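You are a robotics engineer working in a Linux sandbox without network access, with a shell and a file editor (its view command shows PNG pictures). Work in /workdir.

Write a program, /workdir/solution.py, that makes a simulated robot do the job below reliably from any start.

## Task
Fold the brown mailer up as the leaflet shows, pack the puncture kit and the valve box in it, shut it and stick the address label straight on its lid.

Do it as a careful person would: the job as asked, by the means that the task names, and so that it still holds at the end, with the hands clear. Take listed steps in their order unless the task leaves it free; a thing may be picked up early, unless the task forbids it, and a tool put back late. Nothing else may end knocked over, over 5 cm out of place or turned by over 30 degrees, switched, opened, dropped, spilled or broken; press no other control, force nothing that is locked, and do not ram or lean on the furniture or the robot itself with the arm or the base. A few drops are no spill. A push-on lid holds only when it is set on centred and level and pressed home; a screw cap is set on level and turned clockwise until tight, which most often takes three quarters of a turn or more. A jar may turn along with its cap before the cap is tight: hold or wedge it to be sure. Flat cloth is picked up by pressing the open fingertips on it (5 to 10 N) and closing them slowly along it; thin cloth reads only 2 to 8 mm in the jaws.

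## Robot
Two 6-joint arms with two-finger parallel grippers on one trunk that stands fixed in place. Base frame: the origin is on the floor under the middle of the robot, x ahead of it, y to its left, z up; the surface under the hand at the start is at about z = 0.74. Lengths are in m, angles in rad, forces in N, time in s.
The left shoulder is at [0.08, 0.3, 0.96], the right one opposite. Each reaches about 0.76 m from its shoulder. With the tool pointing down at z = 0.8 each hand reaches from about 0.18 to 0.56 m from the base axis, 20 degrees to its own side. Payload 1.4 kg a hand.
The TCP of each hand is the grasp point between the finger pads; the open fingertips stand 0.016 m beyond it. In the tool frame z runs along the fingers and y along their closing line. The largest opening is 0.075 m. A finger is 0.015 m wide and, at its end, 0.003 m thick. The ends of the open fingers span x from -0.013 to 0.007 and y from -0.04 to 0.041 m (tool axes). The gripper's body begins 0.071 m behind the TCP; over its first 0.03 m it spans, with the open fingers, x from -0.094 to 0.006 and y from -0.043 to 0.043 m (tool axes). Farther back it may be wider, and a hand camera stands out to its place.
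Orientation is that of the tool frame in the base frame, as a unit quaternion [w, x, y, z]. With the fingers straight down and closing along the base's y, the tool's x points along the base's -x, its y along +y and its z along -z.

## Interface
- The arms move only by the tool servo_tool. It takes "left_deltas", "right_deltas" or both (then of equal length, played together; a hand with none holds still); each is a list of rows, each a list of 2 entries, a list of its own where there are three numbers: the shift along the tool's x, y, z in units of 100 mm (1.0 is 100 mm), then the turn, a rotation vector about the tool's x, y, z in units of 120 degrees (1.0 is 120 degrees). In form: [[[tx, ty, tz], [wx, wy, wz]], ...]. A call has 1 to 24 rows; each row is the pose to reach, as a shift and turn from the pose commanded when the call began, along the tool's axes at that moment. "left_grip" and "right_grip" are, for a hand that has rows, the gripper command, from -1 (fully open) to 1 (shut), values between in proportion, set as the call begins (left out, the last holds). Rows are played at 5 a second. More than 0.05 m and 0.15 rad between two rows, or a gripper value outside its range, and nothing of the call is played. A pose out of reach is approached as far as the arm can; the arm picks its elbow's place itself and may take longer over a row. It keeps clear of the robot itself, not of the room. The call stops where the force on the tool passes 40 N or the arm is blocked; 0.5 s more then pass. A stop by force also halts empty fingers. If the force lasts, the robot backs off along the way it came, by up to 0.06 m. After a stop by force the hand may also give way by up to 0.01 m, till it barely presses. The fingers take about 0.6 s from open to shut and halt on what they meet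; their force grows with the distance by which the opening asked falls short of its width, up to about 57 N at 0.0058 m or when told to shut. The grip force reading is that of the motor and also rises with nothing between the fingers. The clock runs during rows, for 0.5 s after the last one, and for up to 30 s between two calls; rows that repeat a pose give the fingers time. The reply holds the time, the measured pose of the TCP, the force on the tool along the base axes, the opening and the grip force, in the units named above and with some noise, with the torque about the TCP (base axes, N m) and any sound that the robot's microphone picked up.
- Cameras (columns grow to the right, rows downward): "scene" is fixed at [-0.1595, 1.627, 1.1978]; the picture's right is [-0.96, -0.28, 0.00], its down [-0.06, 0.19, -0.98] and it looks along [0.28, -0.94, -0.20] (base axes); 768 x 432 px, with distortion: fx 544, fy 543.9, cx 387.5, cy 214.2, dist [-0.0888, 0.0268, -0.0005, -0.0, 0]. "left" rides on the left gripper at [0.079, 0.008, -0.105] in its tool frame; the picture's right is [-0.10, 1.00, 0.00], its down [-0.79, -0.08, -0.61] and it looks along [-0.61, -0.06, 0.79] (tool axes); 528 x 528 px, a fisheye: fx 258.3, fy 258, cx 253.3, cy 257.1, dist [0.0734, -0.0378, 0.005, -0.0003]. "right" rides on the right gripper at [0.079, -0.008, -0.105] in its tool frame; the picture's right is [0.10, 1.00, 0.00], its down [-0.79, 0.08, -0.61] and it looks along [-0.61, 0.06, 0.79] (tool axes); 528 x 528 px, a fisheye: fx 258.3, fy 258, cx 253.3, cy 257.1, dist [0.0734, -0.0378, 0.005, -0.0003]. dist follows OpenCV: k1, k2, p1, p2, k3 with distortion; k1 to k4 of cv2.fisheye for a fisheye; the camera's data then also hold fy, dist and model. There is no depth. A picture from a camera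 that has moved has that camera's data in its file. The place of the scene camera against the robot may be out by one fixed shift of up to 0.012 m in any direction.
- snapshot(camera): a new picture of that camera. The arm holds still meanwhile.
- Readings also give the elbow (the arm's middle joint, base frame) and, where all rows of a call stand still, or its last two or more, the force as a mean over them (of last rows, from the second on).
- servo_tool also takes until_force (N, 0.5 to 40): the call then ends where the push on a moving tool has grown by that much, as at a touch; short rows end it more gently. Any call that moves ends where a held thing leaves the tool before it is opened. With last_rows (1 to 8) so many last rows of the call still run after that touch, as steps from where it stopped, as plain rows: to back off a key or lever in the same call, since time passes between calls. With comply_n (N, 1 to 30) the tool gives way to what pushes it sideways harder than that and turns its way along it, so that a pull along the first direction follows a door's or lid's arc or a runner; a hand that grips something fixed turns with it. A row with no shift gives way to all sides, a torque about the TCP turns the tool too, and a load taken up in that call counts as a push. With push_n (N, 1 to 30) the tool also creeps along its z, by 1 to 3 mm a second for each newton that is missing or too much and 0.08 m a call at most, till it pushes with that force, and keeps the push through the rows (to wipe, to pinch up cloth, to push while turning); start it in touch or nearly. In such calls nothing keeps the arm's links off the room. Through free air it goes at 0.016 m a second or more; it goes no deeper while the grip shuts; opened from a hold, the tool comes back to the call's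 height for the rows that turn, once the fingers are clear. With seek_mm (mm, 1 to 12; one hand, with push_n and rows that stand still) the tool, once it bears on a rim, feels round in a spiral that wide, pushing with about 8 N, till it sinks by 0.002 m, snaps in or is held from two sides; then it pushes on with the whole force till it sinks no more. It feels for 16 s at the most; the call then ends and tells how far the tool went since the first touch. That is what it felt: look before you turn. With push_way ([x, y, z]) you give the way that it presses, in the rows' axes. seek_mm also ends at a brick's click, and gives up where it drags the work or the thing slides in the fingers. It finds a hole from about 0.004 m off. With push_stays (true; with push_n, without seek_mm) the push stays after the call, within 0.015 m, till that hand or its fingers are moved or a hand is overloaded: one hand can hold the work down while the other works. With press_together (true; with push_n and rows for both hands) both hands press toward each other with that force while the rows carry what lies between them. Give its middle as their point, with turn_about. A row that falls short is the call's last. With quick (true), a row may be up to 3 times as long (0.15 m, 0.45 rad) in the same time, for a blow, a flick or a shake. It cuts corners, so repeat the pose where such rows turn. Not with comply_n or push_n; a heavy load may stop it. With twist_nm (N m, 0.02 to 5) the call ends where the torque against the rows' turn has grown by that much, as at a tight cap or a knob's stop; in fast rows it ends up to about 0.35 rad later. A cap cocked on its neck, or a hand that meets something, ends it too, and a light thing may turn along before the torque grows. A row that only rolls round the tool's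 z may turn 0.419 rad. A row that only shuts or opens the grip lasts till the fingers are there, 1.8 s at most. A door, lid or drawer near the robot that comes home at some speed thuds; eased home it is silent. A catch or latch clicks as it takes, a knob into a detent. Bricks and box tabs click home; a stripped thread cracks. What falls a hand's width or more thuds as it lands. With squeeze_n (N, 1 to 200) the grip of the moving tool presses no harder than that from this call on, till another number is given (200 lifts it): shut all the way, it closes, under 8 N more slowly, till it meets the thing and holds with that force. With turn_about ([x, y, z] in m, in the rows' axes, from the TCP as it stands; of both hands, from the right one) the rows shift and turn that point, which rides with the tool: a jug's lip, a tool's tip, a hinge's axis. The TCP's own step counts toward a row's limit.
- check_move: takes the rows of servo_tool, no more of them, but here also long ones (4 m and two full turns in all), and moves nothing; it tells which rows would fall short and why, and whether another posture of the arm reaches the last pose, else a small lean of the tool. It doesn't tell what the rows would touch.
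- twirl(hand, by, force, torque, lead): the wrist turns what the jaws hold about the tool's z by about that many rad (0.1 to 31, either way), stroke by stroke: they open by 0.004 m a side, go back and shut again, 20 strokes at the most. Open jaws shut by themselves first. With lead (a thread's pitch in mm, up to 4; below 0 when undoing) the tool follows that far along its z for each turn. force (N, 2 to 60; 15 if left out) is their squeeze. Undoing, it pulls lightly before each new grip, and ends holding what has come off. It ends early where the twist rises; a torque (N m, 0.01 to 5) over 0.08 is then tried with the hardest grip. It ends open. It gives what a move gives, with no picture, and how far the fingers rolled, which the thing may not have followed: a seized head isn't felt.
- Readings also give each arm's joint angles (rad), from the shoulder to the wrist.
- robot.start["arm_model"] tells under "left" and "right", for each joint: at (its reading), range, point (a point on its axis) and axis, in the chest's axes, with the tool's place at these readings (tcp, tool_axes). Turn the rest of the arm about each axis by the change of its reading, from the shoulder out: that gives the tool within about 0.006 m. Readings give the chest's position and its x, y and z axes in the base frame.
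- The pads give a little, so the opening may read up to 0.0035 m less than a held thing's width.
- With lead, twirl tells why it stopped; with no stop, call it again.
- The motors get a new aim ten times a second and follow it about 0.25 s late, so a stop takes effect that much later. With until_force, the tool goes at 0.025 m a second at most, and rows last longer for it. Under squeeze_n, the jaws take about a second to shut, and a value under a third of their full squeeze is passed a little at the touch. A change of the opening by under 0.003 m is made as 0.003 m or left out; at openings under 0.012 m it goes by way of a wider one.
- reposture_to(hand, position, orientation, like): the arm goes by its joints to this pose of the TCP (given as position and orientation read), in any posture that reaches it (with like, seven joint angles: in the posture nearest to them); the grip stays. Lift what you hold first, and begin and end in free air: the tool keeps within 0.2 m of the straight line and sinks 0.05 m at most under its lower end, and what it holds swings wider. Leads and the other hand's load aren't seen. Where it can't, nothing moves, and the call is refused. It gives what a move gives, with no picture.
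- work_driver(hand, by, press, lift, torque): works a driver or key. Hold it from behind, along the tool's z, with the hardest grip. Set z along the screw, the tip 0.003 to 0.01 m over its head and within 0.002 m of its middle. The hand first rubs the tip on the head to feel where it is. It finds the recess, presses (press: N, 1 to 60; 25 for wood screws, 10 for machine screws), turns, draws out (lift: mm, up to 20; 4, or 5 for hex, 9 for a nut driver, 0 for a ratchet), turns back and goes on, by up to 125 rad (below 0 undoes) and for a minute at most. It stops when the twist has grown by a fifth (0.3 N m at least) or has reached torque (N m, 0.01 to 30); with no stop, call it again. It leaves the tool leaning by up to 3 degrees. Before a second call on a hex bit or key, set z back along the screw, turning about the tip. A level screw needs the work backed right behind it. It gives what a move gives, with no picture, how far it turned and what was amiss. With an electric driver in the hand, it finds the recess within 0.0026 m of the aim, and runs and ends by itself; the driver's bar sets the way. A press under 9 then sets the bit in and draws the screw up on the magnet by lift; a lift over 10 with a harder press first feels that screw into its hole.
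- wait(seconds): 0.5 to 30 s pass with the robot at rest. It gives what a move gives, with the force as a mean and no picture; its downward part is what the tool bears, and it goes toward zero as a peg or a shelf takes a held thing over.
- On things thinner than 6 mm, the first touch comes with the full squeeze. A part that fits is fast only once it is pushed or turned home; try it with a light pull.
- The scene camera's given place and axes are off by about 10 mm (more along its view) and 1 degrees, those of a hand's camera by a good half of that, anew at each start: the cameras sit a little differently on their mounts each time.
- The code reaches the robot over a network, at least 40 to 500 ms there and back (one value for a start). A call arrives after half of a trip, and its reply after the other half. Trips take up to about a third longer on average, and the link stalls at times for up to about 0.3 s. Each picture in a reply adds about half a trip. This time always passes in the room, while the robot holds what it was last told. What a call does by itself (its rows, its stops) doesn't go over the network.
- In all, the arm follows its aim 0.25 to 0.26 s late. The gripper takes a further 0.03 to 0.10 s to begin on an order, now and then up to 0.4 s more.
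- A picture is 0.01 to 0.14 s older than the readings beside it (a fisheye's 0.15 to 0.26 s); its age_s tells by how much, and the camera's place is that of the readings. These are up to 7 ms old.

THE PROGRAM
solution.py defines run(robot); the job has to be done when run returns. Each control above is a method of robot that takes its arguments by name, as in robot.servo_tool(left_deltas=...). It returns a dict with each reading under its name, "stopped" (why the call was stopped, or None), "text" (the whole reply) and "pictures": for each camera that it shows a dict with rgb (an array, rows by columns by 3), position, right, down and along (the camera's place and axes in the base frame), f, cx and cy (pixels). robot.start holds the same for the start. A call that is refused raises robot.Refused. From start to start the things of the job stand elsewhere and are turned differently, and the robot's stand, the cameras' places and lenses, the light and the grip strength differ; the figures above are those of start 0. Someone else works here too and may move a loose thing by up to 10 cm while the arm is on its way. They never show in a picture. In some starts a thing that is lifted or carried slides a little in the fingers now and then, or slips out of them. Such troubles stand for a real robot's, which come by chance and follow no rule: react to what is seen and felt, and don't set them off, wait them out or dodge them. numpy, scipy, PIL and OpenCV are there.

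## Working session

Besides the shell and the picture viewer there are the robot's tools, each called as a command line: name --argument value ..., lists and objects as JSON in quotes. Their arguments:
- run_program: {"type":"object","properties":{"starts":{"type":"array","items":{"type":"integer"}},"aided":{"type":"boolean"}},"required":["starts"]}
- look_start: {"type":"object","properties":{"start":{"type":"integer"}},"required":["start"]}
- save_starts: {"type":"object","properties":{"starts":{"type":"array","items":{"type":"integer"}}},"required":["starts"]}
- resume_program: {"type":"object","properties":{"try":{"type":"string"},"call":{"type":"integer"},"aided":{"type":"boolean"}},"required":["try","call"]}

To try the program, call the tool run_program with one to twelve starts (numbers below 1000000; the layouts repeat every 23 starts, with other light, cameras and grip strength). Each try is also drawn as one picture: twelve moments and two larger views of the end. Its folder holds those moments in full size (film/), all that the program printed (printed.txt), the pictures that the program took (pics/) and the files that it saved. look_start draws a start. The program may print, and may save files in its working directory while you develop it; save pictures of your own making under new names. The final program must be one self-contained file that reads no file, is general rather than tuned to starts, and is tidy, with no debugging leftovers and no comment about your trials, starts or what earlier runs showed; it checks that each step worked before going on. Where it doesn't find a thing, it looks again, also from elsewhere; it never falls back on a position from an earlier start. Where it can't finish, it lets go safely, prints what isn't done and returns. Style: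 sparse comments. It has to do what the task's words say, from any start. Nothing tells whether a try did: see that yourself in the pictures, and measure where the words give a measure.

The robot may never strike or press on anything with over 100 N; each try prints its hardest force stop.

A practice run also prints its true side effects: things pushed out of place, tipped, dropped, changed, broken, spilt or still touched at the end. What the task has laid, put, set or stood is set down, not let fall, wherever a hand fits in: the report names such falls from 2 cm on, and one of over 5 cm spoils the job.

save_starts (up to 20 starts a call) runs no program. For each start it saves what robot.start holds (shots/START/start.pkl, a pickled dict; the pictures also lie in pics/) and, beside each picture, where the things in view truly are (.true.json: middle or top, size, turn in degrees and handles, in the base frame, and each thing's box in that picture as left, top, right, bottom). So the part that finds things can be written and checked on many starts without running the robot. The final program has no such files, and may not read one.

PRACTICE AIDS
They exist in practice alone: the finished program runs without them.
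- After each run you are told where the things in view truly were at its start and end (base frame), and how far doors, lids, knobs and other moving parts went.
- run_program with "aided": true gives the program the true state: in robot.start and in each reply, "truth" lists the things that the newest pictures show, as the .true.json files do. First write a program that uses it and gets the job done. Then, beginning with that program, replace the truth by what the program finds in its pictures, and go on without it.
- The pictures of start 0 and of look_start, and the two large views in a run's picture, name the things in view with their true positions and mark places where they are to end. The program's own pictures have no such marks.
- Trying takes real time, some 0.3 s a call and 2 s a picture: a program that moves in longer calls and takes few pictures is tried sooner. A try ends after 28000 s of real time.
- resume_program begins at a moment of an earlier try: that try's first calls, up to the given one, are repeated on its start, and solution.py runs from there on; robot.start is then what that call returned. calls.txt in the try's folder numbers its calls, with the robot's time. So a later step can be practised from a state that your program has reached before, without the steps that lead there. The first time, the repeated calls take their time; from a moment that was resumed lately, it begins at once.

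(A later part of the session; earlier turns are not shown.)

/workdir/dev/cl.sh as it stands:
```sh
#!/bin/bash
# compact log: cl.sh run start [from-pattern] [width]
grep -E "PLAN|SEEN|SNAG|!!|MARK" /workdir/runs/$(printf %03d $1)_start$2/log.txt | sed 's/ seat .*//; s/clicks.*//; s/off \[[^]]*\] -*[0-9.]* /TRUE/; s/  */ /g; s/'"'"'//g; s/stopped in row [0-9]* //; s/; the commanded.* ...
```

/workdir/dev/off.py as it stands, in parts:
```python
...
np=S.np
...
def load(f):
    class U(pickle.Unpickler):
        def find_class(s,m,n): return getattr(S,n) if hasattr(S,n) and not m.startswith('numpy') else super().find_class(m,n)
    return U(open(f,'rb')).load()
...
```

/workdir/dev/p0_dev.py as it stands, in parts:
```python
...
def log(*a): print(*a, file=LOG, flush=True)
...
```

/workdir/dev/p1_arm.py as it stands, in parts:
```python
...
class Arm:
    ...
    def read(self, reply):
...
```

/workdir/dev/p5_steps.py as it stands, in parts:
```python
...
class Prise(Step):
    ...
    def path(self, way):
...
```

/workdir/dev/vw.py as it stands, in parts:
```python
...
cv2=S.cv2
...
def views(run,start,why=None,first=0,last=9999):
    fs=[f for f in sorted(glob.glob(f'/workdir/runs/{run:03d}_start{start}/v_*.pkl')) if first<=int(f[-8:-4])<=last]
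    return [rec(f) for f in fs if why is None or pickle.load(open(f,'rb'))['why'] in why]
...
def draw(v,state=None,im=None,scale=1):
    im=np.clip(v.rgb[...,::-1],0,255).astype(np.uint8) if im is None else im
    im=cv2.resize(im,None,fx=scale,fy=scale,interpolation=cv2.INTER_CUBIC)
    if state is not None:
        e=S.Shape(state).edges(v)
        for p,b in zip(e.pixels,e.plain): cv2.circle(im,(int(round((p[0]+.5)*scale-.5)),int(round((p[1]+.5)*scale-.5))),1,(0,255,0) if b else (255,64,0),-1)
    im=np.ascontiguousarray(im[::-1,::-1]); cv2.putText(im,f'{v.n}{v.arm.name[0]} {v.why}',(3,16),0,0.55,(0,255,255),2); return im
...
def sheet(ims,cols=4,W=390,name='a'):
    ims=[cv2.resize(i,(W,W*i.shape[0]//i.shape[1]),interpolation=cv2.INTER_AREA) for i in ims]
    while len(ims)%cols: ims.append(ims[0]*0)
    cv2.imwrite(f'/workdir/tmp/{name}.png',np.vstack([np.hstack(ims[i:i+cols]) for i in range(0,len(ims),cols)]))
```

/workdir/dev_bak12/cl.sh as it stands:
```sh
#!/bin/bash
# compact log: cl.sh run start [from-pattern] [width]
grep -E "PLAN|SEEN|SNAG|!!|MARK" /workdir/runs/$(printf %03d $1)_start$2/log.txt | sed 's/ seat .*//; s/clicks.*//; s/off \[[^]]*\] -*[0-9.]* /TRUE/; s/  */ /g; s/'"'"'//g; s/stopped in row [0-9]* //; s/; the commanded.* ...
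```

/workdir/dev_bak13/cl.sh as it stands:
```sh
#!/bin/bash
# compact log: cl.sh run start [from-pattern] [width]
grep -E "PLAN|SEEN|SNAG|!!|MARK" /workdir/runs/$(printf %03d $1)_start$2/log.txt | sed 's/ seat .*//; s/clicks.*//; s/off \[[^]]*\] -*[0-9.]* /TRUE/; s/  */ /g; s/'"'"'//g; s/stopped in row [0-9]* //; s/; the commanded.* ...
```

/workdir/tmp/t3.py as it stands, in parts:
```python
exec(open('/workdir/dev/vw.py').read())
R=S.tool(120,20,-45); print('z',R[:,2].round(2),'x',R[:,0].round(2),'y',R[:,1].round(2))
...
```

```bash
cd /workdir/dev; cat > /tmp/a.py <<'E'
exec(open('/workdir/dev/vw.py').read())
ims=[]
for st,a,b in ((16,750,757),(0,1290,9999)):
    vs=views(80,st,['inspect'],a,b)
    if st==0:
        import re
        L=open('/workdir/runs/080_start0/log.txt').read(); i=L.index('on lid'); n=int(re.findall(r'MARK m\d+ (\d+)',L[i:])[0]); vs=views(80,0,['inspect'],n-12,n)
    for v in vs[-2:]:
        ims.append(draw(v)); ims.append(cv2.cvtColor(np.uint8(255*np.clip(v.card,0,1))[::-1,::-1],cv2.COLOR_GRAY2BGR))
sheet(ims,4,440)
E
python3 /tmp/a.py 2>&1 | tail -5; cat p1_arm.py | sed -n 1,381p
```

```text
"""Fold the mailer, pack it, shut it and label it."""
import re
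from collections import Counter, namedtuple
from contextlib import suppress
from copy import copy
from functools import cached_property, partial
from heapq import heappop, heappush
from itertools import product

import cv2
import numpy as np
from scipy.ndimage import map_coordinates
from scipy.optimize import minimize
from scipy.sparse import coo_matrix
from scipy.sparse.csgraph import dijkstra
from scipy.spatial.transform import Rotation

MM = 1e-3
TABLE = 0.74
HANDS = ("left", "right")
UP = np.array([0.0, 0.0, 1.0])
DOWN = np.diag([-1.0, 1.0, -1.0])
SLACK = np.zeros((2, 3))


class Snag(Exception):
    """A move didn't go as planned."""


class Moved(Snag):
    """A thing is no longer where the plan had it."""


class Missing(Snag):
    """A thing has to be looked for."""


class GiveUp(Exception):
    """The job can't be finished."""


def vec(*a):
    return np.array(a, float)


def norm(v):
    return np.linalg.norm(v, axis=-1)


def unit(v):
    return v / np.maximum(norm(v), 1e-12)[..., None]


def about(k, angle):
    """Rotation matrices about axis k, for one angle or an array of them."""
    i, j = (k + 1) % 3, (k + 2) % 3
    R = np.zeros(np.shape(angle) + (3, 3))
    R[..., k, k] = 1
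    R[..., i, i] = R[..., j, j] = np.cos(angle)
    R[..., j, i] = np.sin(angle)
    R[..., i, j] = -R[..., j, i]
    return R


rx, ry, rz = (partial(about, k) for k in range(3))


def apply(R, v):
    return (R @ v[..., None])[..., 0]


def rot(w):
    return cv2.Rodrigues(np.asarray(w, float))[0]


def rotvec(R):
    return Rotation.from_matrix(R).as_rotvec()


rad, deg = np.radians, np.degrees


def polar(angle):
    return vec(np.cos(rad(angle)), np.sin(rad(angle)))


def wrench(force, at=(0, 0, 0)):
    """A force, and its torque about the point from which at is measured."""
    return np.array([force, np.cross(at, force)], float)


def tool(heading=0.0, pitch=0.0, lean=0.0):
    """Fingers down, the gripper's bulge toward heading; pitch swings the fingertips that way, lean to its left."""
    return rz(rad(heading)) @ rx(rad(lean)) @ ry(-rad(pitch)) @ DOWN


# ---------------------------------------------------------------- arms

UPPER, FORE, BEND, WRIST = 0.264, 0.25224, 0.24017, 0.0739
TIP = vec(0, 0, 0.016)
HAND = vec(0.044, 0, 0.1666) + TIP
LOW = vec(-2.58, -1.535, 0.035, -1.535, 0.035, -2.059)
HIGH = vec(3.02, 2.059, 3.054, 1.535, 3.106, 2.059)
STIFFNESS = vec(80, 80, 80, 14, 20, 10)
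# The give beyond the motors, which the readings don't show.
FLEX = vec(1.3, 1.3, 2, 13, 15, 10) * 1e-3
FRICTION = vec(4.2, 12, 10, 6.5, 5.5, 6) * 1e-3
# Per arm: joint offsets, sag, backlash, camera shift, camera turn.
CAL_MEAN = np.r_[np.zeros(6), FLEX, 3e-3, 1e-3, 1e-3, 3e-3, 2e-3, 7e-3, np.zeros(6)]
CAL_SD = np.r_[[0.03] * 6, 1e-5, 1e-3, 2e-3, 8e-3, 0.01, 6e-3, [2e-3] * 5, 3e-3, [3.5e-3] * 3, [7e-3] * 3]


def foot(side):
    return vec(0.06, 0.3 * side, 0.96)


def chain(side, q):
    """A point on each joint's axis, the axes, and the tool's orientation; side is 1 (left) or -1 (right)."""
    Z = rz(-side * q[..., 0])
    shoulder = foot(side) + 0.02 * Z[..., 0]
    elbow = shoulder + UPPER * (Z @ ry(q[..., 1]))[..., 2]
    knuckle = elbow + FORE * (Z @ ry(q[..., 1] + q[..., 2] - BEND))[..., 2]
    A = Z @ ry(q[..., 1] + q[..., 2] + q[..., 3])
    wrist = knuckle + WRIST * A[..., 2]
    R = A @ rx(-side * (q[..., 4] - np.pi / 2)) @ rz(-side * q[..., 5])
    points = np.stack([shoulder - 0.02 * Z[..., 0], shoulder, elbow, knuckle, wrist, wrist], -2)
    return points, np.stack([-side * Z[..., 2], Z[..., 1], Z[..., 1], Z[..., 1], -side * A[..., 0], -side * R[..., 2]], -2), R


def forward(side, q):
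    """Fingertip pose for joint angles q."""
    points, _, R = chain(side, q)
    return points[..., 5, :] + R @ HAND, R


def inverse(side, tip, R):
    """Joint angles for a fingertip pose; the elbow is left straight where it is out of reach."""
    w = tip - R @ HAND - foot(side)
    heading = np.arctan2(w[..., 1], w[..., 0])
    B = rz(-heading) @ R
    c = np.arctan2(B[..., 0, 2], B[..., 2, 2]) % (2 * np.pi)
    C = ry(-c) @ B
    r, z = norm(w[..., :2]) - 0.02 - WRIST * np.sin(c), w[..., 2] - WRIST * np.cos(c)
    e = np.arccos(np.clip((r * r + z * z - UPPER ** 2 - FORE ** 2) / (2 * UPPER * FORE), -1, 1))
    a = np.arctan2(r, z) - np.arctan2(FORE * np.sin(e), UPPER + FORE * np.cos(e))
    return np.stack([-side * heading, a, e + BEND, c - a - e - BEND,
                     np.pi / 2 - side * np.arctan2(-C[..., 1, 2], C[..., 2, 2]),
                     -side * np.arctan2(-C[..., 0, 1], C[..., 0, 0])], -1)


def leeway(q):
    """How far the joints are from their stops and the elbow from straight, in rad."""
    return np.minimum(np.minimum(q - LOW, HIGH - q).min(-1), (q[..., 2] - BEND) / 4 - 0.02)


def joint_axes(side, q):
    return chain(side, q)[:2]


def jacobian(side, q, point):
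    points, axes = joint_axes(side, q)
    return np.cross(axes, point - points).T


def joint_loads(side, q, push):
    points, axes, R = chain(side, q)
    lever = (points[..., 5, :] + R @ HAND)[..., None, :] - points
    return (axes * (np.cross(lever, push[..., :1, :]) + push[..., 1:, :])).sum(-1)


def gravity_torque(side, q):
    points, axes = joint_axes(side, q)
    tip, R = forward(side, q)
    centres = [(points[k] + points[k + 1]) / 2 for k in (1, 2, 3)] + [points[4], tip + R @ vec(-0.044, 0, -0.126)]
    torque = np.zeros(6)
    for k, (mass, centre) in enumerate(zip((1.47, 0.98, 0.47, 0.4, 0.8), centres)):
        torque[:k + 2] += 9.81 * mass * np.cross(axes, centre - points)[:k + 2, 2]
    return torque


class Arm:
    def __init__(self, name, start):
        self.name, self.side = name, 1 if name == "left" else -1
        self.cal = CAL_MEAN.copy()
        self.way = np.zeros(6)
        self.bias = np.zeros(6)
        self.lead = np.zeros(6)
        self.push, self.load = SLACK, np.zeros(6)
        self.grip, self.adrift = -1.0, False
        # Points of what the hand carries, in its axes, and the pose at which it took that up.
        self.cargo = self.taken = None
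        model, picture = start["arm_model"][name], start["pictures"][name]
        R = Rotation.from_matrix(np.array(model["tool_axes"]).T).as_matrix()
        tip = np.array(model["tcp"]) + vec(0, 0, 0.96) + R @ TIP
        self.command = tip, R
        self.q = inverse(self.side, tip, R)
        self.aim = self.command
        view = View(picture)
        self.mount = R.T @ (view.p - tip), R.T @ view.R
        self.read(start)

    def read(self, reply):
        q = np.array(reply[self.name + "_joint angles"])[[0, 1, 3, 4, 5, 6]]
        tip, R = forward(self.side, q)
        tcp = tip - R @ TIP
        J = jacobian(self.side, q, tcp)
        q = q + J.T @ np.linalg.solve(J @ J.T + 0.02 * np.eye(3), np.array(reply[self.name + "_position"]) - tcp)
        step = q - self.q
        self.way = np.clip(self.way + np.where(np.abs(step) > 0.0015, step / 0.005, 0), -1, 1)
        self.q = q
        self.gap, self.squeeze = reply[self.name + "_finger_gap"], reply[self.name + "_grasp_force"]
        self.force = np.array(reply[self.name + "_force"])  # DEV

    def slack(self, q, way, cal=None):
        """True joint angles less those read."""
        cal = self.cal if cal is None else cal
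        return cal[:6] - cal[6:12] * gravity_torque(self.side, q) - cal[12:18] * way

    @property
    def pose(self):
        return forward(self.side, self.q + self.slack(self.q, self.way) - FLEX * self.load)

    @property
    def tip(self):
        return self.pose[0]

    def joints_for(self, tip, R):
        q = inverse(self.side, tip, R)
        if leeway(q) < -0.019:
            raise Snag(f"the {self.name} hand can't reach {np.round(tip, 3)}")
        return q - self.slack(q, 0)

    def commands(self, poses, pushes):
        """Commanded poses that make the soft, sticky joints follow the given true poses."""
        wanted = [self.joints_for(*self.aim)] + [self.joints_for(*pose) for pose in poses]
        out = []
        for k, (pose, push) in enumerate(zip(poses, pushes), 1):
            self.lead = np.clip(self.lead + (wanted[k] - wanted[k - 1]) / 0.001, -1, 1)
            self.load = joint_loads(self.side, wanted[k], push)
            q = wanted[k] + self.lead * (0.9 * FRICTION + self.cal[12:18]) + self.bias + self.load * (1 / STIFFNESS + FLEX)
            out.append(np.clip(q, LOW + 0.004, HIGH - 0.004))
        self.aim, self.push = poses[-1], pushes[-1]
        return [forward(self.side, q) for q in out]

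    def rows(self, commands):
        tip0, R0 = self.command
        tcp0 = tip0 - R0 @ TIP
        return [[list(R0.T @ (tip - R @ TIP - tcp0) / 0.1), list(rotvec(R0.T @ R) / rad(120))] for tip, R in commands]

    def relax(self):
        """Aim at where the hand is."""
        self.push, self.load, self.lead = SLACK, np.zeros(6), np.zeros(6)
        self.aim = self.pose

    def lose_command(self):
        """After a call that was cut short, the command lies about where the arm is."""
        self.command, self.adrift = forward(self.side, self.q), True

    def shortfall(self, way):
        """The further force along way that would bring the fingertip to its aim."""
        give = ((jacobian(self.side, self.q, self.aim[0]).T @ way) ** 2 / STIFFNESS).sum()
        return (self.aim[0] - self.tip) @ way / give

    def miss(self):
        """Joint angles still to go to the aim."""
        return self.joints_for(*self.aim) + self.cal[12:18] * self.way - self.q


def resample(tracks, speed, rest=1):
    """Equal-length tracks of (tip, R, push) waypoints, cut into rows that ease in and out."""
    spans = np.full(len(tracks[0]) - 1, 1e-3)
    for track in tracks:
        for k, (a, b) in enumerate(zip(track, track[1:])):
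            spans[k] = max(spans[k], norm(b[0] - a[0]) / (speed / 5), norm(rotvec(a[1].T @ b[1])) / min(speed + 0.03, 0.11),
                           norm(b[2] - a[2]) @ vec(0.4, 5))
    marks = np.r_[0, np.cumsum(spans)]
    ramp = min(speed / 0.03, marks[-1] ** 0.5)
    count = int(np.ceil(marks[-1] + ramp))
    pace = np.minimum(1, np.minimum(np.arange(count) + 1, count - np.arange(count)) / (ramp + 1))
    along = np.r_[np.cumsum(pace) / pace.sum() * marks[-1], [marks[-1]] * rest]
    out = []
    for track in tracks:
        rows = []
        for s in along:
            k = min(np.searchsorted(marks, s, side="right") - 1, len(spans) - 1)
            t, a, b = (s - marks[k]) / spans[k], track[k], track[k + 1]
            rows.append((a[0] + t * (b[0] - a[0]), a[1] @ rot(t * rotvec(a[1].T @ b[1])), a[2] + t * (b[2] - a[2])))
        out.append(rows)
    return out


class Body:
    """Both arms, moved in true fingertip poses."""

    def __init__(self, robot):
        self.robot = robot
        self.left, self.right = self.arms = [Arm(name, robot.start) for name in HANDS]
        self.reply, self.clicks, self.busy = robot.start, 0, []

    def take(self, reply):
        for arm in self.arms:
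            arm.read(reply)
        self.reply = self.hear(reply)

    def hear(self, reply):
        self.clicks += reply.get("text", "").count("click")
        return reply

    def play(self, paths, speed=0.12, grips=None, rest=1, **options):
        """paths: arm -> waypoints (tip, R[, push]); a push is the wrench that the fingertip is to exert."""
        arms = self.busy = list(paths)
        tracks = [[(*arm.aim, arm.push)] + [(w[0], w[1], w[2] if len(w) > 2 else SLACK) for w in paths[arm]]
                  for arm in arms]
        commands = {arm: arm.commands([r[:2] for r in rows], [r[2] for r in rows])
                    for arm, rows in zip(arms, resample(tracks, speed, rest))}
        for arm, grip in (grips or {}).items():
            arm.grip = float(np.clip(grip, -1, 1))
        return self.send(commands, **options)

    def send(self, commands, again=3, **options):
        count = len(next(iter(commands.values())))
        for part in np.array_split(np.arange(count), -(-count // 24)):
            call = dict(options)
            for arm, poses in commands.items():
                call[arm.name + "_deltas"] = arm.rows([poses[k] for k in part])
                call[arm.name + "_grip"] = arm.grip
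                arm.command = poses[part[-1]]
            try:
                self.take(self.robot.servo_tool(**call))
                stopped = self.reply["stopped"] or "out of reach" * ("out of reach" in self.reply["text"])
            except self.robot.Refused as refusal:
                stopped = f"refused: {refusal}"
            trace(self, list(commands))  # DEV
            row = re.search(r"row (\d+).*left the tool", stopped)
            if row and again and all(arm.cargo is None for arm in self.arms):
                return self.send(self.rejoin(commands, part[min(int(row[1]), len(part)) - 1]), again - 1, **options)
            if stopped:
                for arm in self.arms if self.reply["stopped"] else commands:
                    arm.lose_command()
                    arm.relax()
                raise Snag(stopped)

    def rejoin(self, commands, row):
        """A stop has reset both arms' commands: the rows that lead back to them and go on from the given one."""
        rest = [commands[arm][row:] if arm in commands else [arm.command] for arm in self.arms]
        for arm in self.arms:
            arm.lose_command()
        back = resample([[(*arm.command, SLACK), (*rows[0], SLACK)] for arm, rows in zip(self.arms, rest)], 0.06, 0)
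        count = max(map(len, rest))
        return {arm: [row[:2] for row in lead] + (rows * count)[:count] for arm, lead, rows in zip(self.arms, back, rest)}

    def resync(self, arm):
        """In free air: make the robot's commanded pose the one that is reckoned with here."""
        tip, R = arm.command = forward(arm.side, arm.q)
        with suppress(self.robot.Refused):
            self.take(self.robot.reposture_to(hand=arm.name, position=list(tip - R @ TIP), like=self.reply[arm.name + "_joint angles"],
                                              orientation=list(np.roll(Rotation.from_matrix(R).as_quat(), 1))))
        arm.aim, arm.bias, arm.adrift = arm.pose, np.zeros(6), False

    def settle(self, *arms, within=2.5 * MM, tries=2):
        """In free air: nudge each joint on through its friction till the fingertip is at its aim."""
        for _ in range(tries):
            commands = {}
            for arm in arms:
                if norm(arm.tip - arm.aim[0]) < within:
                    continue
                miss = arm.miss()
                moving = np.abs(miss) > 0.0012
                onward = moving & (np.sign(miss) == np.sign(arm.lead))
                arm.bias = np.clip(arm.bias + np.where(onward, 0.8, 0.4 * moving) * miss, -0.012, 0.012)
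                arm.lead = np.where(moving, np.sign(miss), arm.lead)
                commands[arm] = arm.commands([arm.aim], [arm.push]) * 2
            if not commands:
                break
            self.send(commands)

    def rebase(self, arm, cal):
        """A new calibration; the aim is renamed so that the arm stays put."""
        q = arm.joints_for(*arm.aim)
        arm.cal = cal
        arm.aim = forward(arm.side, q + arm.slack(q, 0))
```

View /workdir/tmp/a.png

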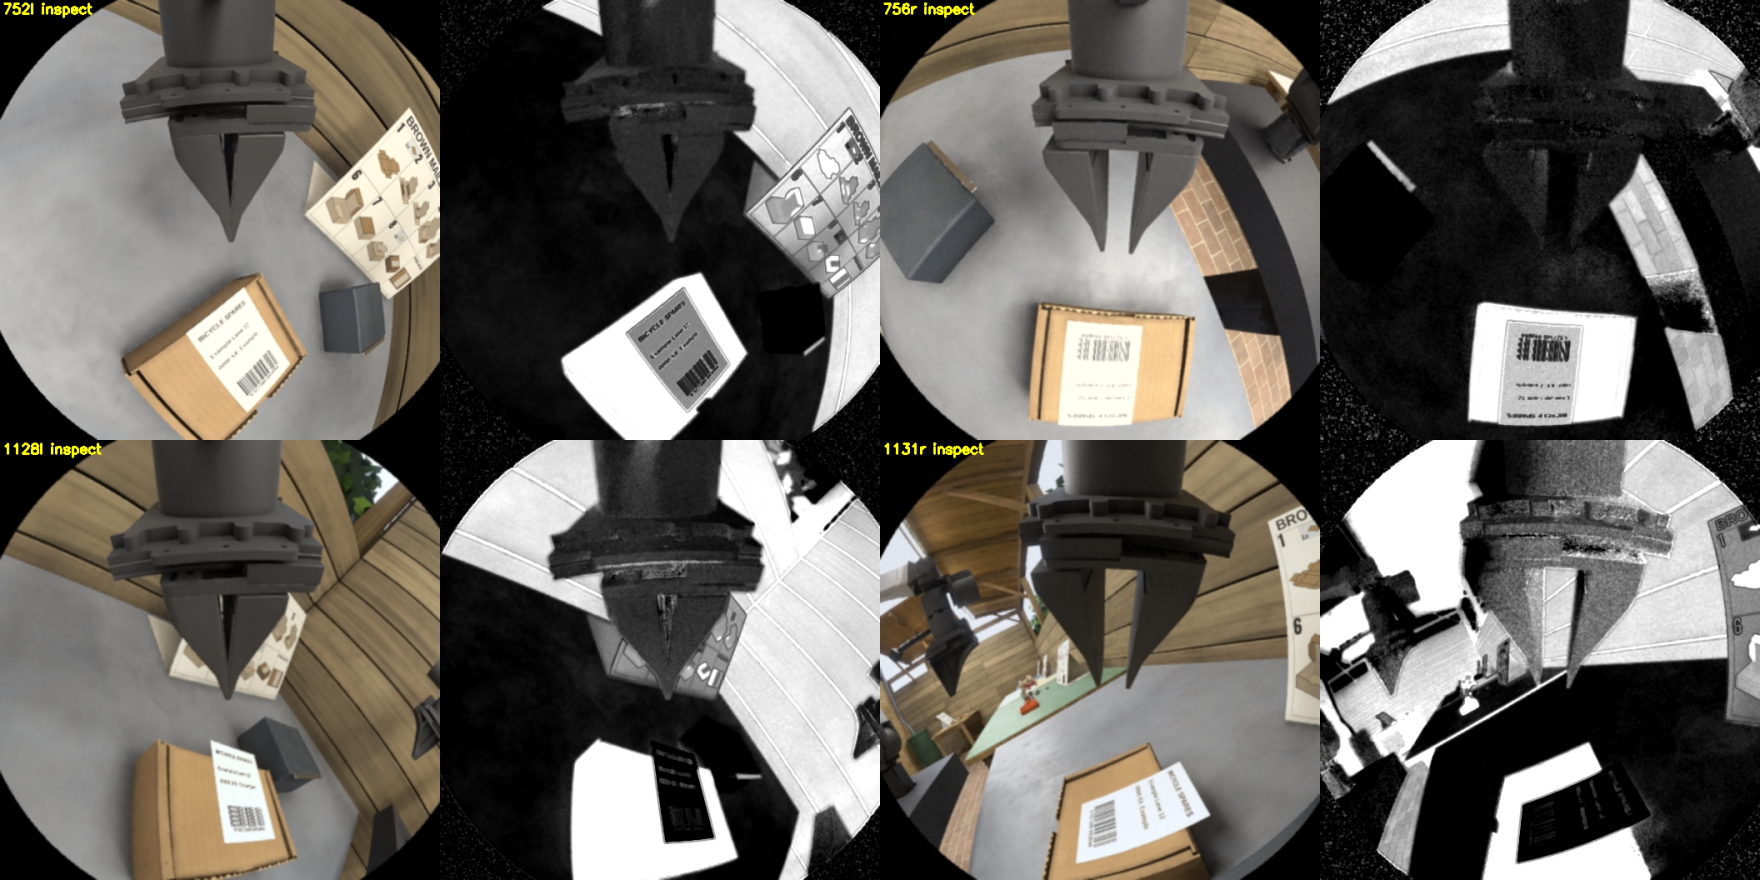

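```bash
cd /workdir/dev; awk '/PLAN Label/{f=1} f' ../runs/080_start0/log.txt | grep -v route | cut -c1-220 | head -75; grep -n "card" p2_eyes.py | head -20
```

```text
PLAN Label label 22.5 right ['[-1, 0, 30]', 30, 45] seat [-0. 10. 60.] (60, 20, -30)
1098 r [168.7  27.2 122.8] e [-0.  -0.6  1.2] F [-2.  1. -1.] g 35.9/0  
1099 snap right 
  label 0.9787234042553191 [ 430.2 -120.8  816.4] -107.0603490173222
1100 r [172.7  28.6  96.4] e [ 1.  -1.3 -1.6] F [-0.  1.  1.] g 35.9/0  
1101 snap right 
  label 0.9893617021276596 [ 429.7 -120.2  815.8] -106.97265654649526
1102 r [169.7  39.5  74.4] e [-0.8 -0.7 -1. ] F [ 1. -1.  0.] g 35.9/0  
1103 r [169.6  40.7  75.8] e [-0.9  0.5  0.3] F [-2.  1. -1.] g 35.9/0  
1104 r [170.4  39.4  75.8] e [-0.1 -0.8  0.4] F [-1.  1. -1.] g 35.9/0  
1105 r [169.3  49.7  96.5] e [-0.2 -1.4  0.1] F [-1. -0. -2.] g 35.9/0  label=(431, -120, 825, -107, 0)
1106 r [169.6  50.6  97.7] e [ 0.1 -0.5  1.3] F [-0. -0.  0.] g 1.0/1  label=(438, -122, 832, -107, 0)
1107 r [169.6  50.7  97.8] e [ 0.  -0.5  1.4] F [-0. -1.  0.] g 0.8/0  label=(438, -122, 832, -107, 1)
1108 r [167.3  79.9 192. ] e [ 0.3  0.5 -1.4] F [-1. -2. -2.] g 0.8/0  label=(444, -124, 887, -107, 67)
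1109 snap scene 
1110 snap right 
{'name': 'address label', 'centre': [0.444, -0.124, 0.887], 'size': [0.076, 0.114, 0.0], 'yaw': -107.0, 'tilt': 67, 'foot_top_z': [0.835, 0.939]}
1111 r [ 12.6  -1.7 176.5] e [-0.2 -0.4 -0.1] F [ 3. -0.  0.] g 0.8/0  label=(433, 45, 875, -112, 57)
1112 snap right 
  fit 0.87 [254] off [2.2 0. ] -0.4 {'lid': (87, 91), 'top_r': (90, 93), 'inner_r': (90, 86), 'top_l': (90, 87), 'inner_l': (90, 93)}
1113 r [ 13.   -2.5 145.2] e [ 0.1 -1.2  0.5] F [-1.  0.  1.] g 0.8/0  label=(432, 44, 844, -112, 56)
1114 r [ 13.5  -0.9 144.1] e [ 0.7  0.4 -0.5] F [2. 0. 0.] g 0.8/0  label=(433, 43, 843, -112, 55)
1115 r [ 13.7 -34.6  71.7] e [ 0.8  0.5 -1.3] F [-1.  1.  0.] g 0.8/0  label=(433, 43, 797, -113, 2)
1116 snap scene 
1117 snap right 
{'name': 'address label', 'centre': [0.433, 0.043, 0.797], 'size': [0.076, 0.114, 0.0], 'yaw': -113.0, 'tilt': 2, 'foot_top_z': [0.794, 0.799]}
1118 l [-0.5 11.1 71.9] e [-0.4  0.7  2.1] F [ 0. -2.  0.] g 0.0/39  
1119 snap left 
  fit 0.93 [202] off [2.3 0.2] -0.4 {'lid': (87, 91), 'top_r': (90, 93), 'inner_r': (90, 86), 'top_l': (90, 87), 'inner_l': (90, 93)}
1120 l [-0.6 11.5 70.4] e [-0.5  1.1  0.6] F [ 0. -2. -0.] g 0.0/38  
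1121 l [ 1.2  9.7 59.8] e [ 1.3 -0.7  0. ] F [-2.  2. 11.] g 0.0/39  
1122 r [ 14.9 -35.2  70.5] e [ 1.9  0.  -2.4] F [0. 0. 1.] g 15.6/0  
1123 r [ 11.  -78.8  78.6] e [-1.8  0.6 -0.1] F [1. 1. 1.] g 15.6/0  
1124 r [236.2  86.1 141.4] e [-198.7   67.1  -88.6] F [ 0. -0. -2.] g 15.6/0 w[26.9 -7.8 43.1] 
1125 r [435.3  19.7 230.5] e [0.5 0.6 0.5] F [-0. -1. -2.] g 15.6/0  
1126 l [-14.    8.4  82.6] e [ 3.5 -0.2 -1.6] F [1. 0. 0.] g 0.0/39  
1127 l [-86.5  45.7 148.3] e [1.1 1.2 0.2] F [ 3. -5.  1.] g 0.0/39  
1128 snap left 
1129 l [-193. -239.  230.] e [ 0.7  1.5 -0. ] F [-0.  2.  1.] g 0.0/39  
1130 r [ 24.9  63.4 171.5] e [-0.1  2.6 -0.4] F [ 3. -2. -1.] g 15.6/0  
1131 snap right 
  amiss set() 0.7672811059907834
1132 snap scene 
  SEEN 0.77 [ 420.5   70.6 -112.5] {} off [4.5 1.6] -0.5 {'lid': (87, 91), 'top_r': (90, 93), 'inner_r': (90, 86), 'top_l': (90, 87), 'inner_l': (90, 93)} clicks 4
  on lid 0.425531914893617 [ 15.8 -18.5] -4.284264233859549
  on lid 0.7553191489361702 [19.3 26. ] -0.32033161995870957
MARK m45 1132
PLAN Dab label 23.5 left (90, 30, 0) seat 
1133 r [437.1  18.9 229.9] e [ 0.2  0.8 -0.1] F [-1.  1.  2.] g 15.6/0  
1134 l [20.9 80.  88.5] e [1.4 0.8 2.5] F [-1. -3. -0.] g 43.7/0  
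1135 l [19.6 80.8 87.8] e [-0.   1.6  1.8] F [ 0. -2.  0.] g 43.7/0  
1136 snap left 
  fit 0.70 [91] off [4.  1.4] -0.4 {'lid': (87, 91), 'top_r': (90, 93), 'inner_r': (90, 86), 'top_l': (90, 87), 'inner_l': (90, 93)}
1137 l [19.6 81.1 87.9] e [0.  1.9 1.9] F [ 0.  1. -0.] g 43.7/0  
1138 l [19.  76.8 84.3] e [-0.6 -2.4 -1.7] F [1. 1. 0.] g 43.7/0  
1139 l [18.4 77.5 84.1] e [-1.2 -1.7 -1.9] F [-1. -4. -0.] g 43.7/0  
1140 l [17.  74.6 47.7] e [ -2.5  -4.6 -13.3] F [1. 2. 6.] g 43.7/0  mailer=(406, 75, 741, -113, 0) label=(433, 43, 823, -114, 46) lid=43 tuck=92
1141 l [17.4 77.6 63.8] e [-2.1 -1.6 -6.2] F [-0.  0. -2.] g 43.7/0  mailer=(407, 75, 741, -113, 0) label=(433, 43, 822, -114, 43) lid=46 tuck=76
1142 l [18.4 54.2 47. ] e [ -1.  -6. -14.] F [-0.  2.  6.] g 43.7/0  mailer=(387, 83, 741, -113, 0) label=(413, 52, 822, -114, 44) lid=44 tuck=92
1143 l [19.6 58.7 65.6] e [ 0.1 -1.5 -4.4] F [ 0. -1. -1.] g 43.7/0  mailer=(388, 83, 741, -113, 0) label=(413, 52, 822, -114, 43) lid=46 tuck=76
1144 l [19.  35.  47.4] e [ -0.4  -6.2 -13.6] F [-2. -0.  7.] g 43.7/0  mailer=(370, 91, 741, -114, 0) label=(397, 59, 823, -114, 46) lid=43 tuck=92 front=90
1145 l [20.2 40.6 65.7] e [ 0.8 -0.6 -4.3] F [-1.  0. -3.] g 43.7/0  mailer=(372, 90, 741, -113, 0) label=(398, 59, 822, -114, 43) lid=46 tuck=76
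1146 l [17.3 14.5 47.7] e [ -2.   -6.7 -13.3] F [1. 2. 5.] g 43.7/0 w[-1.4  0.7  0. ] mailer=(352, 99, 741, -114, 0) label=(379, 67, 823, -114, 47) lid=42 inner_r=86.7 tuck=92
1147 l [19.1 20.9 66.8] e [-0.2 -0.3 -3.2] F [-0.  1. -2.] g 43.7/0  label=(378, 67, 822, -114, 43) lid=46 tuck=76
1148 l [17.8 -3.1 47.4] e [ -1.3  -5.3 -13.6] F [-1.  1.  7.] g 43.7/0 w[-1.3  0.6 -0.1] mailer=(336, 106, 741, -114, 0) label=(363, 74, 823, -114, 47) lid=42 tuck=92
1149 l [19.5  1.2 67.1] e [ 0.3 -1.  -2.9] F [-1.  1. -1.] g 43.7/0  label=(362, 75, 822, -114, 43) lid=46 tuck=76
1150 l [ 17.4 -23.9  47.3] e [ -1.6  -7.1 -13.7] F [-0.  1.  4.] g 43.7/0 w[-1.8  0.8  0. ] mailer=(317, 116, 741, -114, 0) label=(344, 83, 823, -115, 47) lid=43 tuck=92
1152 l [ 19.9 -16.5  68.7] e [ 0.9  0.3 -1.3] F [-1. -2. -2.] g 43.7/0  mailer=(318, 115, 741, -113, 0) label=(344, 83, 822, -114, 43) lid=46 tuck=76
1153 l [ 20.1 -16.   87.7] e [ 1.   0.8 -2.3] F [ 0.  0. -2.] g 43.7/0  
1154 l [-111.4   21.9  126.1] e [ 1.5  0.2 -3. ] F [ 1. -4. -0.] g 43.7/0  
1155 snap left 
1156 l [-192.  -240.1  228.9] e [-0.2  1.5 -1.1] F [0. 2. 2.] g 43.7/0  
1157 r [ 17.7  -1.  185.9] e [-0.5  0.5 -0.7] F [ 3. -1. -1.] g 15.6/0  
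1158 snap right 
  amiss set() 0.7473118279569892
27:        """How much redder than blue card would show there; glare leaves little."""
31:    def card(self):
32:        """About 1 on card and 0 on the table."""
37:        """Above 0 on red, below 0 on green, about 0 on card and table; card that glares mustn't pass for green."""
48:        vote = np.clip(4 * self.card - 2, -1, self.backdrop) * np.clip(8 * self.headroom - 0.8, 0, 1)
158:    """Points along each panel's outline, the outward way at each, and whether the card is cut there."""
274:    brown, card, light = (view.sample(image, line) for image in (view.brown, view.card, view.light))
275:    onto_table = (card[:, :-12] > 0.6) & (card[:, 12:] < 0.55) & (light[:, 12:] > 0.35 * light[:, :-12])
278:                                 np.abs(glow[:, 4:-8] - glow[:, 8:-4]) * (card[:, :-12] > 0.5) / 0.05)
459:        """Points on the card's edges, each in its panel's axes, and the pixels where the picture has them."""
```

```bash
cd /workdir/dev; sed -n '/^class View/,/^class Shape/p' p2_eyes.py | head -120; ls ../runs/080_start0 | grep -v "pkl" | head -20
```

```text
class View:
    """A hand camera's picture, with its fisheye model and pose."""

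    def __init__(self, picture, white=np.ones(3)):
        self.p = np.array(picture["position"], float)
        self.R = Rotation.from_matrix(np.array([picture[k] for k in ("right", "down", "along")]).T).as_matrix()
        self.f, self.c = vec(picture["f"], picture["fy"]), vec(picture["cx"], picture["cy"])
        self.k, self.white = np.array(picture["dist"], float), white
        self.rgb = cv2.GaussianBlur(np.asarray(picture["rgb"], np.float32), (0, 0), 0.7) / np.float32(white)
        self.clear = np.uint8(norm((np.indices(self.rgb.shape[:2])[::-1].transpose(1, 2, 0) - self.c) / self.f) < 1.13)
        self.backdrop = np.ones_like(self.clear)

    @cached_property
    def light(self):
        return self.rgb.mean(2)

    @cached_property
    def brown(self):
        return self.rgb[..., 0] - self.rgb[..., 2]

    @cached_property
    def headroom(self):
        """How much redder than blue card would show there; glare leaves little."""
        return np.clip(np.log((255 / self.white[0] + 8) / (self.rgb[..., 2] + 8)), 0.1, 0.45)

    @cached_property
    def card(self):
        """About 1 on card and 0 on the table."""
        return np.clip(np.log((self.rgb[..., 0] + 8) / (self.rgb[..., 2] + 8)) / self.headroom, 0, 1)

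    @cached_property
    def red(self):
        """Above 0 on red, below 0 on green, about 0 on card and table; card that glares mustn't pass for green."""
        red = self.rgb @ np.float32([1, -2, 1]) / (self.light + 15)
        return np.where(self.rgb[..., 0] * self.white[0] > 240, np.maximum(red, 0), red)

    @cached_property
    def glow(self):
        return np.log(self.light + 30)

    @cached_property
    def votes(self):
        """At half size: how much each pixel speaks for or against the mailer's covering it."""
        vote = np.clip(4 * self.card - 2, -1, self.backdrop) * np.clip(8 * self.headroom - 0.8, 0, 1)
        return np.float32(vote * self.clear * (np.abs(self.red) < 0.4))[::2, ::2].copy()

    def table_colour(self):
        pixels = self.project(vec(*product(np.arange(0.3, 0.65, 0.01), np.arange(-0.45, 0.45, 0.01), [TABLE])))
        colours = self.rgb[tuple(np.int32(pixels[self.inside(pixels)]).T[::-1])]
        colours = colours[(colours.min(1) > 60) & (colours.max(1) < 240)]
        tint = colours[:, 0] / colours[:, 2]
        grey = np.median(colours[np.abs(tint - np.percentile(tint, 20, method="lower")) < 0.06], 0)
        return grey / grey.mean()

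    def stretch(self, angle):
        s = angle * angle
        return 1 + s * (self.k[0] + s * (self.k[1] + s * (self.k[2] + s * self.k[3])))

    def project(self, points):
        X = (points - self.p) @ self.R
        r = np.maximum(np.hypot(X[..., 0], X[..., 1]), 1e-12)
        angle = np.minimum(np.arctan2(r, X[..., 2]), 1.7)
        return X[..., :2] * (angle * self.stretch(angle) / r)[..., None] * self.f + self.c

    def rays(self, pixels):
        m = (pixels - self.c) / self.f
        d = np.maximum(norm(m), 1e-9)
        angle = d
        for _ in range(6):
            angle = d / self.stretch(angle)
        return np.concatenate([m * (np.sin(angle) / d)[..., None], np.cos(angle)[..., None]], -1) @ self.R.T

    def on_level(self, pixels, z):
        d = self.rays(pixels)
        return self.p + d * ((z - self.p[2]) / np.minimum(d[..., 2], -1e-3))[..., None]

    def inside(self, pixels):
        """Whether the pixels show the room, not the robot's own arms or the lens's rim."""
        return self.sample(self.clear, pixels) > 0

    def slope(self, points, normal):
        """By how many pixels the points move along the normals for each metre that they move."""
        return np.stack([((self.project(points + d) - self.project(points)) * normal).sum(1) for d in np.eye(3) * 1e-5], 1) / 1e-5

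    def paint(self, mask, points):
        """Clear the mask where a convex thing with these points shows."""
        points = points[unit(points - self.p) @ self.R[:, 2] > 0.1]
        if len(points) > 2:
            cv2.fillConvexPoly(mask, cv2.convexHull(np.int32(self.project(points).round())), 0)

    def blot(self, centres, radii):
        """Mark what these balls hide."""
        for centre, radius in zip(centres, radii):
            ray = unit(centre - self.p)
            across = unit(np.cross(ray, self.R[:, 0] + 0.01))
            self.paint(self.clear, centre + radius * polar(np.arange(0, 360, 22.5)).T @ [across, np.cross(ray, across)])

    def sample(self, image, pixels):
        return map_coordinates(image, [pixels[..., 1], pixels[..., 0]], order=1)


# ---------------------------------------------------------------- the mailer's shape

CARD, TOP = 3.0, 58.0


def blank_panels():
    """name: (parent, point on the crease, its axis, outline), in mm on the flat blank."""
    def both(half):
        return half + [(-x, y) for x, y in half[::-1]]

    panels = {
        "base": (None, None, None, both([(83.2, -61.5), (83.2, 61.5)])),
        "front": ("base", (0, -61.5), (-1, 0), both([(12, -116.5), (80, -116.5), (80, -61.5)])),
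        "back": ("base", (0, 61.5), (1, 0), both([(80, 61.5), (80, 116.5)])),
        "lid": ("back", (0, 116.5), (1, 0), both([(72.5, 116.5), (72.5, 236.2)])),
        "tuck": ("lid", (0, 236.2), (1, 0), both([(68, 236.2), (68, 266), (62.3, 278.4), (50, 283.8)])),
    }
    ear = [(80, 64), (136.7, 64), (136.7, 100.5), (111, 112.8), (80, 114.8)]
    sides = {
calls.txt
film
film.png
log.txt
pics
printed.txt
solution.py
```

```bash
cd /workdir/dev; ./cl.sh 80 0 m44 260; tail -3 ../runs/080_start0/printed.txt | cut -c1-300; cat > /workdir/tmp/judge.py <<'E'
import sys,glob,pickle,numpy as np,os
for d in sorted(glob.glob('/workdir/runs/%03d_start*'%int(sys.argv[1])),key=lambda d:int(d.split('start')[-1])):
    fs=sorted(glob.glob(d+'/s_*.pkl'))
    if not fs: continue
    T=pickle.load(open(fs[-1],'rb'))['truth']
    if 'brown mailer' not in T: continue
    m=T['brown mailer']; c,s=np.cos(np.radians(m['yaw'])),np.sin(np.radians(m['yaw']))
    def rel(n):
        t=T[n]; dx,dy=(np.array(t['centre'][:2])-m['centre'][:2])*1e3
        return "(%.0f,%.0f,z%.0f,%+.0f,t%d)"%(c*dx+s*dy,-s*dx+c*dy,t['centre'][2]*1e3,(t['yaw']-m['yaw']+180)%360-180,t.get('tilt',0))
    print(os.path.basename(d),'label',rel('address label'),'kit',rel('puncture kit'),'valve',rel('valve box'),{k:round(T[k]['now']) for k in ('lid','tuck','wing_l','wing_r','top_l','top_r') if k in T})
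E
python3 /workdir/tmp/judge.py 80; python3 /workdir/tmp/judge.py 79; for r in 076 077 078 079 080; do for d in ../runs/${r}_start*; do echo -n "$d "; awk '/PLAN Label/{f=1} f' $d/log.txt | grep -E "^[0-9]+ [lr] .* g [01]\.[0-9]/" | head -3 | sed 's/.* g //; s/ .*//' | tr '\n' ' '; echo; done; done | grep "/.*/.*/.*/"
```

```text
m44@1097 Label label 22.5 r =>  0.77 [ 420.5 70.6 -112.5] {} TRUE{lid: (87, 91), top_r: (90, 93), inner_r: (90, 86), top_l: (90, 87), inner_l: (90, 93)} 
m45@1132 Dab label 23.5 l =>  0.75 [ 321.2 114.7 -113.6] {lid: 48} TRUE{tuck: (90, 76), top_r: (90, 93), inner_r: (90, 87), top_l: (90, 86), inner_l: (90, 93)} 
m46@1159 Carry -23.9  Shut lid 6.2 l =>  0.79 [ 330.7 115. -119.2] {lid: 59, tuck: 60} TRUE{top_r: (90, 93), inner_r: (90, 87), top_l: (90, 86)} 
m47@1196 Carry -24.1  Shut lid 12.8 l =>  0.80 [ 337.4 116.4 -122.4] {lid: 87, tuck: 87} TRUE{lid: (87, 91), top_r: (90, 93), inner_r: (90, 87), top_l: (90, 86), inner_l: (90, 93)} 
m48@1235
trying again: snag the left hand can't reach [0.5 0.4 0.8]
trying again: missing valve box
done 49 [] [19.3 26.  -0. ]
080_start0 label (18,26,z797,+0,t2) kit (27,-7,z751,+91,t0) valve (-36,-5,z751,+90,t0) {'lid': 91, 'tuck': 88, 'wing_l': 98, 'wing_r': 92, 'top_l': 86, 'top_r': 93}
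080_start1 label (18,-0,z796,+0,t2) kit (28,-2,z751,+89,t0) valve (-38,1,z751,+89,t0) {'lid': 91, 'tuck': 88, 'wing_l': 94, 'wing_r': 98, 'top_l': 88, 'top_r': 93}
080_start4 label (18,1,z796,-1,t2) kit (29,5,z751,+91,t0) valve (-32,2,z751,-90,t0) {'lid': 91, 'tuck': 88, 'wing_l': 97, 'wing_r': 92, 'top_l': 83, 'top_r': 94}
080_start13 label (472,-141,z815,-33,t0) kit (-149,-112,z748,-111,t0) valve (-320,66,z748,-71,t0) {'lid': -1, 'tuck': -1, 'wing_l': 1, 'wing_r': -1, 'top_l': 0, 'top_r': 41}
080_start14 label (18,3,z796,+1,t2) kit (28,3,z751,-89,t0) valve (-33,2,z751,-90,t0) {'lid': 91, 'tuck': 88, 'wing_l': 96, 'wing_r': 92, 'top_l': 82, 'top_r': 93}
080_start15 label (13,3,z796,+0,t2) kit (26,-2,z751,+90,t0) valve (-37,-3,z751,-90,t0) {'lid': 92, 'tuck': 88, 'wing_l': 100, 'wing_r': 93, 'top_l': 86, 'top_r': 93}
080_start16 label (17,5,z797,+1,t2) kit (28,-0,z751,+89,t0) valve (-37,-0,z751,+89,t0) {'lid': 91, 'tuck': 89, 'wing_l': 97, 'wing_r': 93, 'top_l': 83, 'top_r': 84}
080_start17 label (18,-1,z796,-1,t2) kit (26,4,z751,-90,t0) valve (-35,3,z751,+89,t0) {'lid': 91, 'tuck': 88, 'wing_l': 95, 'wing_r': 93, 'top_l': 83, 'top_r': 92}
080_start18 label (18,2,z796,-1,t2) kit (29,2,z751,-90,t0) valve (-30,2,z751,-91,t0) {'lid': 91, 'tuck': 88, 'wing_l': 98, 'wing_r': 90, 'top_l': 89, 'top_r': 93}
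080_start19 label (74,426,z815,+86,t0) kit (287,-127,z748,+2,t0) valve (274,-257,z748,+115,t0) {'lid': 0, 'tuck': 0, 'wing_l': 0, 'wing_r': 0, 'top_l': 0, 'top_r': 0}
079_start0 label (186,133,z815,-3,t0) kit (-230,-172,z748,-165,t0) valve (-269,25,z748,+93,t0) {'lid': 0, 'tuck': 0, 'wing_l': 0, 'wing_r': 0, 'top_l': 0, 'top_r': 0}
079_start1 label (321,-69,z815,+13,t0) kit (-346,-218,z748,+141,t0) valve (-456,-73,z748,+120,t0) {'lid': 0, 'tuck': 0, 'wing_l': 0, 'wing_r': 0, 'top_l': 0, 'top_r': 0}
079_start2 label (16,2,z796,+0,t2) kit (27,1,z751,-90,t0) valve (-36,1,z751,+90,t0) {'lid': 91, 'tuck': 88, 'wing_l': 98, 'wing_r': 95, 'top_l': 84, 'top_r': 93}
079_start4 label (-96,-263,z815,-136,t0) kit (532,89,z748,-42,t0) valve (519,199,z748,+149,t0) {'lid': 1, 'tuck': 0, 'wing_l': 1, 'wing_r': 0, 'top_l': 0, 'top_r': 77}
079_start5 label (18,2,z796,+0,t2) kit (29,1,z751,-89,t0) valve (-31,3,z751,+90,t0) {'lid': 91, 'tuck': 88, 'wing_l': 98, 'wing_r': 90, 'top_l': 88, 'top_r': 93}
079_start6 label (19,-4,z796,+1,t2) kit (27,3,z751,-90,t0) valve (-38,0,z751,-90,t0) {'lid': 91, 'tuck': 88, 'wing_l': 100, 'wing_r': 92, 'top_l': 91, 'top_r': 93}
079_start7 label (20,4,z796,+0,t2) kit (28,0,z751,-90,t0) valve (-33,-0,z751,+90,t0) {'lid': 91, 'tuck': 88, 'wing_l': 95, 'wing_r': 92, 'top_l': 87, 'top_r': 93}
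079_start10 label (18,0,z796,-1,t2) kit (28,-0,z751,-90,t0) valve (-34,3,z751,+90,t0) {'lid': 92, 'tuck': 88, 'wing_l': 94, 'wing_r': 89, 'top_l': 86, 'top_r': 93}
079_start11 label (17,-1,z796,+0,t2) kit (29,2,z751,-90,t0) valve (-34,-3,z751,+89,t0) {'lid': 92, 'tuck': 88, 'wing_l': 99, 'wing_r': 97, 'top_l': 86, 'top_r': 93}
079_start12 label (18,4,z796,+0,t2) kit (26,-3,z751,+90,t0) valve (-35,3,z751,-91,t0) {'lid': 91, 'tuck': 88, 'wing_l': 93, 'wing_r': 93, 'top_l': 85, 'top_r': 85}
079_start13 label (334,-110,z815,-24,t0) kit (-284,-179,z748,-102,t0) valve (-481,-28,z748,+118,t0) {'lid': 0, 'tuck': 0, 'wing_l': 1, 'wing_r': 0, 'top_l': 81, 'top_r': 93}
079_start14 label (391,47,z815,+36,t0) kit (-291,-234,z748,-65,t0) valve (-320,-95,z748,-55,t0) {'lid': 0, 'tuck': 0, 'wing_l': 0, 'wing_r': 1, 'top_l': 82, 'top_r': 93}
../runs/076_start0 0.8/1 0.8/0 0.8/0 
../runs/076_start3 1.0/2 0.7/0 0.7/0 
../runs/076_start8 0.0/36 0.0/36 0.4/21 
../runs/078_start9 0.0/60 0.0/60 0.0/60 
../runs/079_start10 0.3/26 0.3/26 0.3/26 
../runs/079_start11 0.6/3 0.6/2 0.6/3 
../runs/079_start12 0.4/26 0.4/26 0.4/26 
../runs/079_start2 0.3/24 0.3/24 0.3/24 
../runs/079_start5 0.5/3 0.5/2 0.5/2 
../runs/079_start6 0.3/24 0.3/24 0.3/24 
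../runs/079_start7 0.3/57 0.3/57 0.3/57 
../runs/080_start0 1.0/1 0.8/0 0.8/0 
../runs/080_start1 0.4/28 0.4/27 0.4/28 
../runs/080_start14 0.2/59 0.2/58 0.2/58 
../runs/080_start15 0.3/11 0.3/10 0.3/11 
../runs/080_start16 0.3/42 0.3/42 0.3/42 
../runs/080_start17 0.4/60 0.4/60 0.4/60 
../runs/080_start18 0.3/52 0.3/52 0.3/52 
../runs/080_start4 0.4/3 0.4/3 0.4/2 
```

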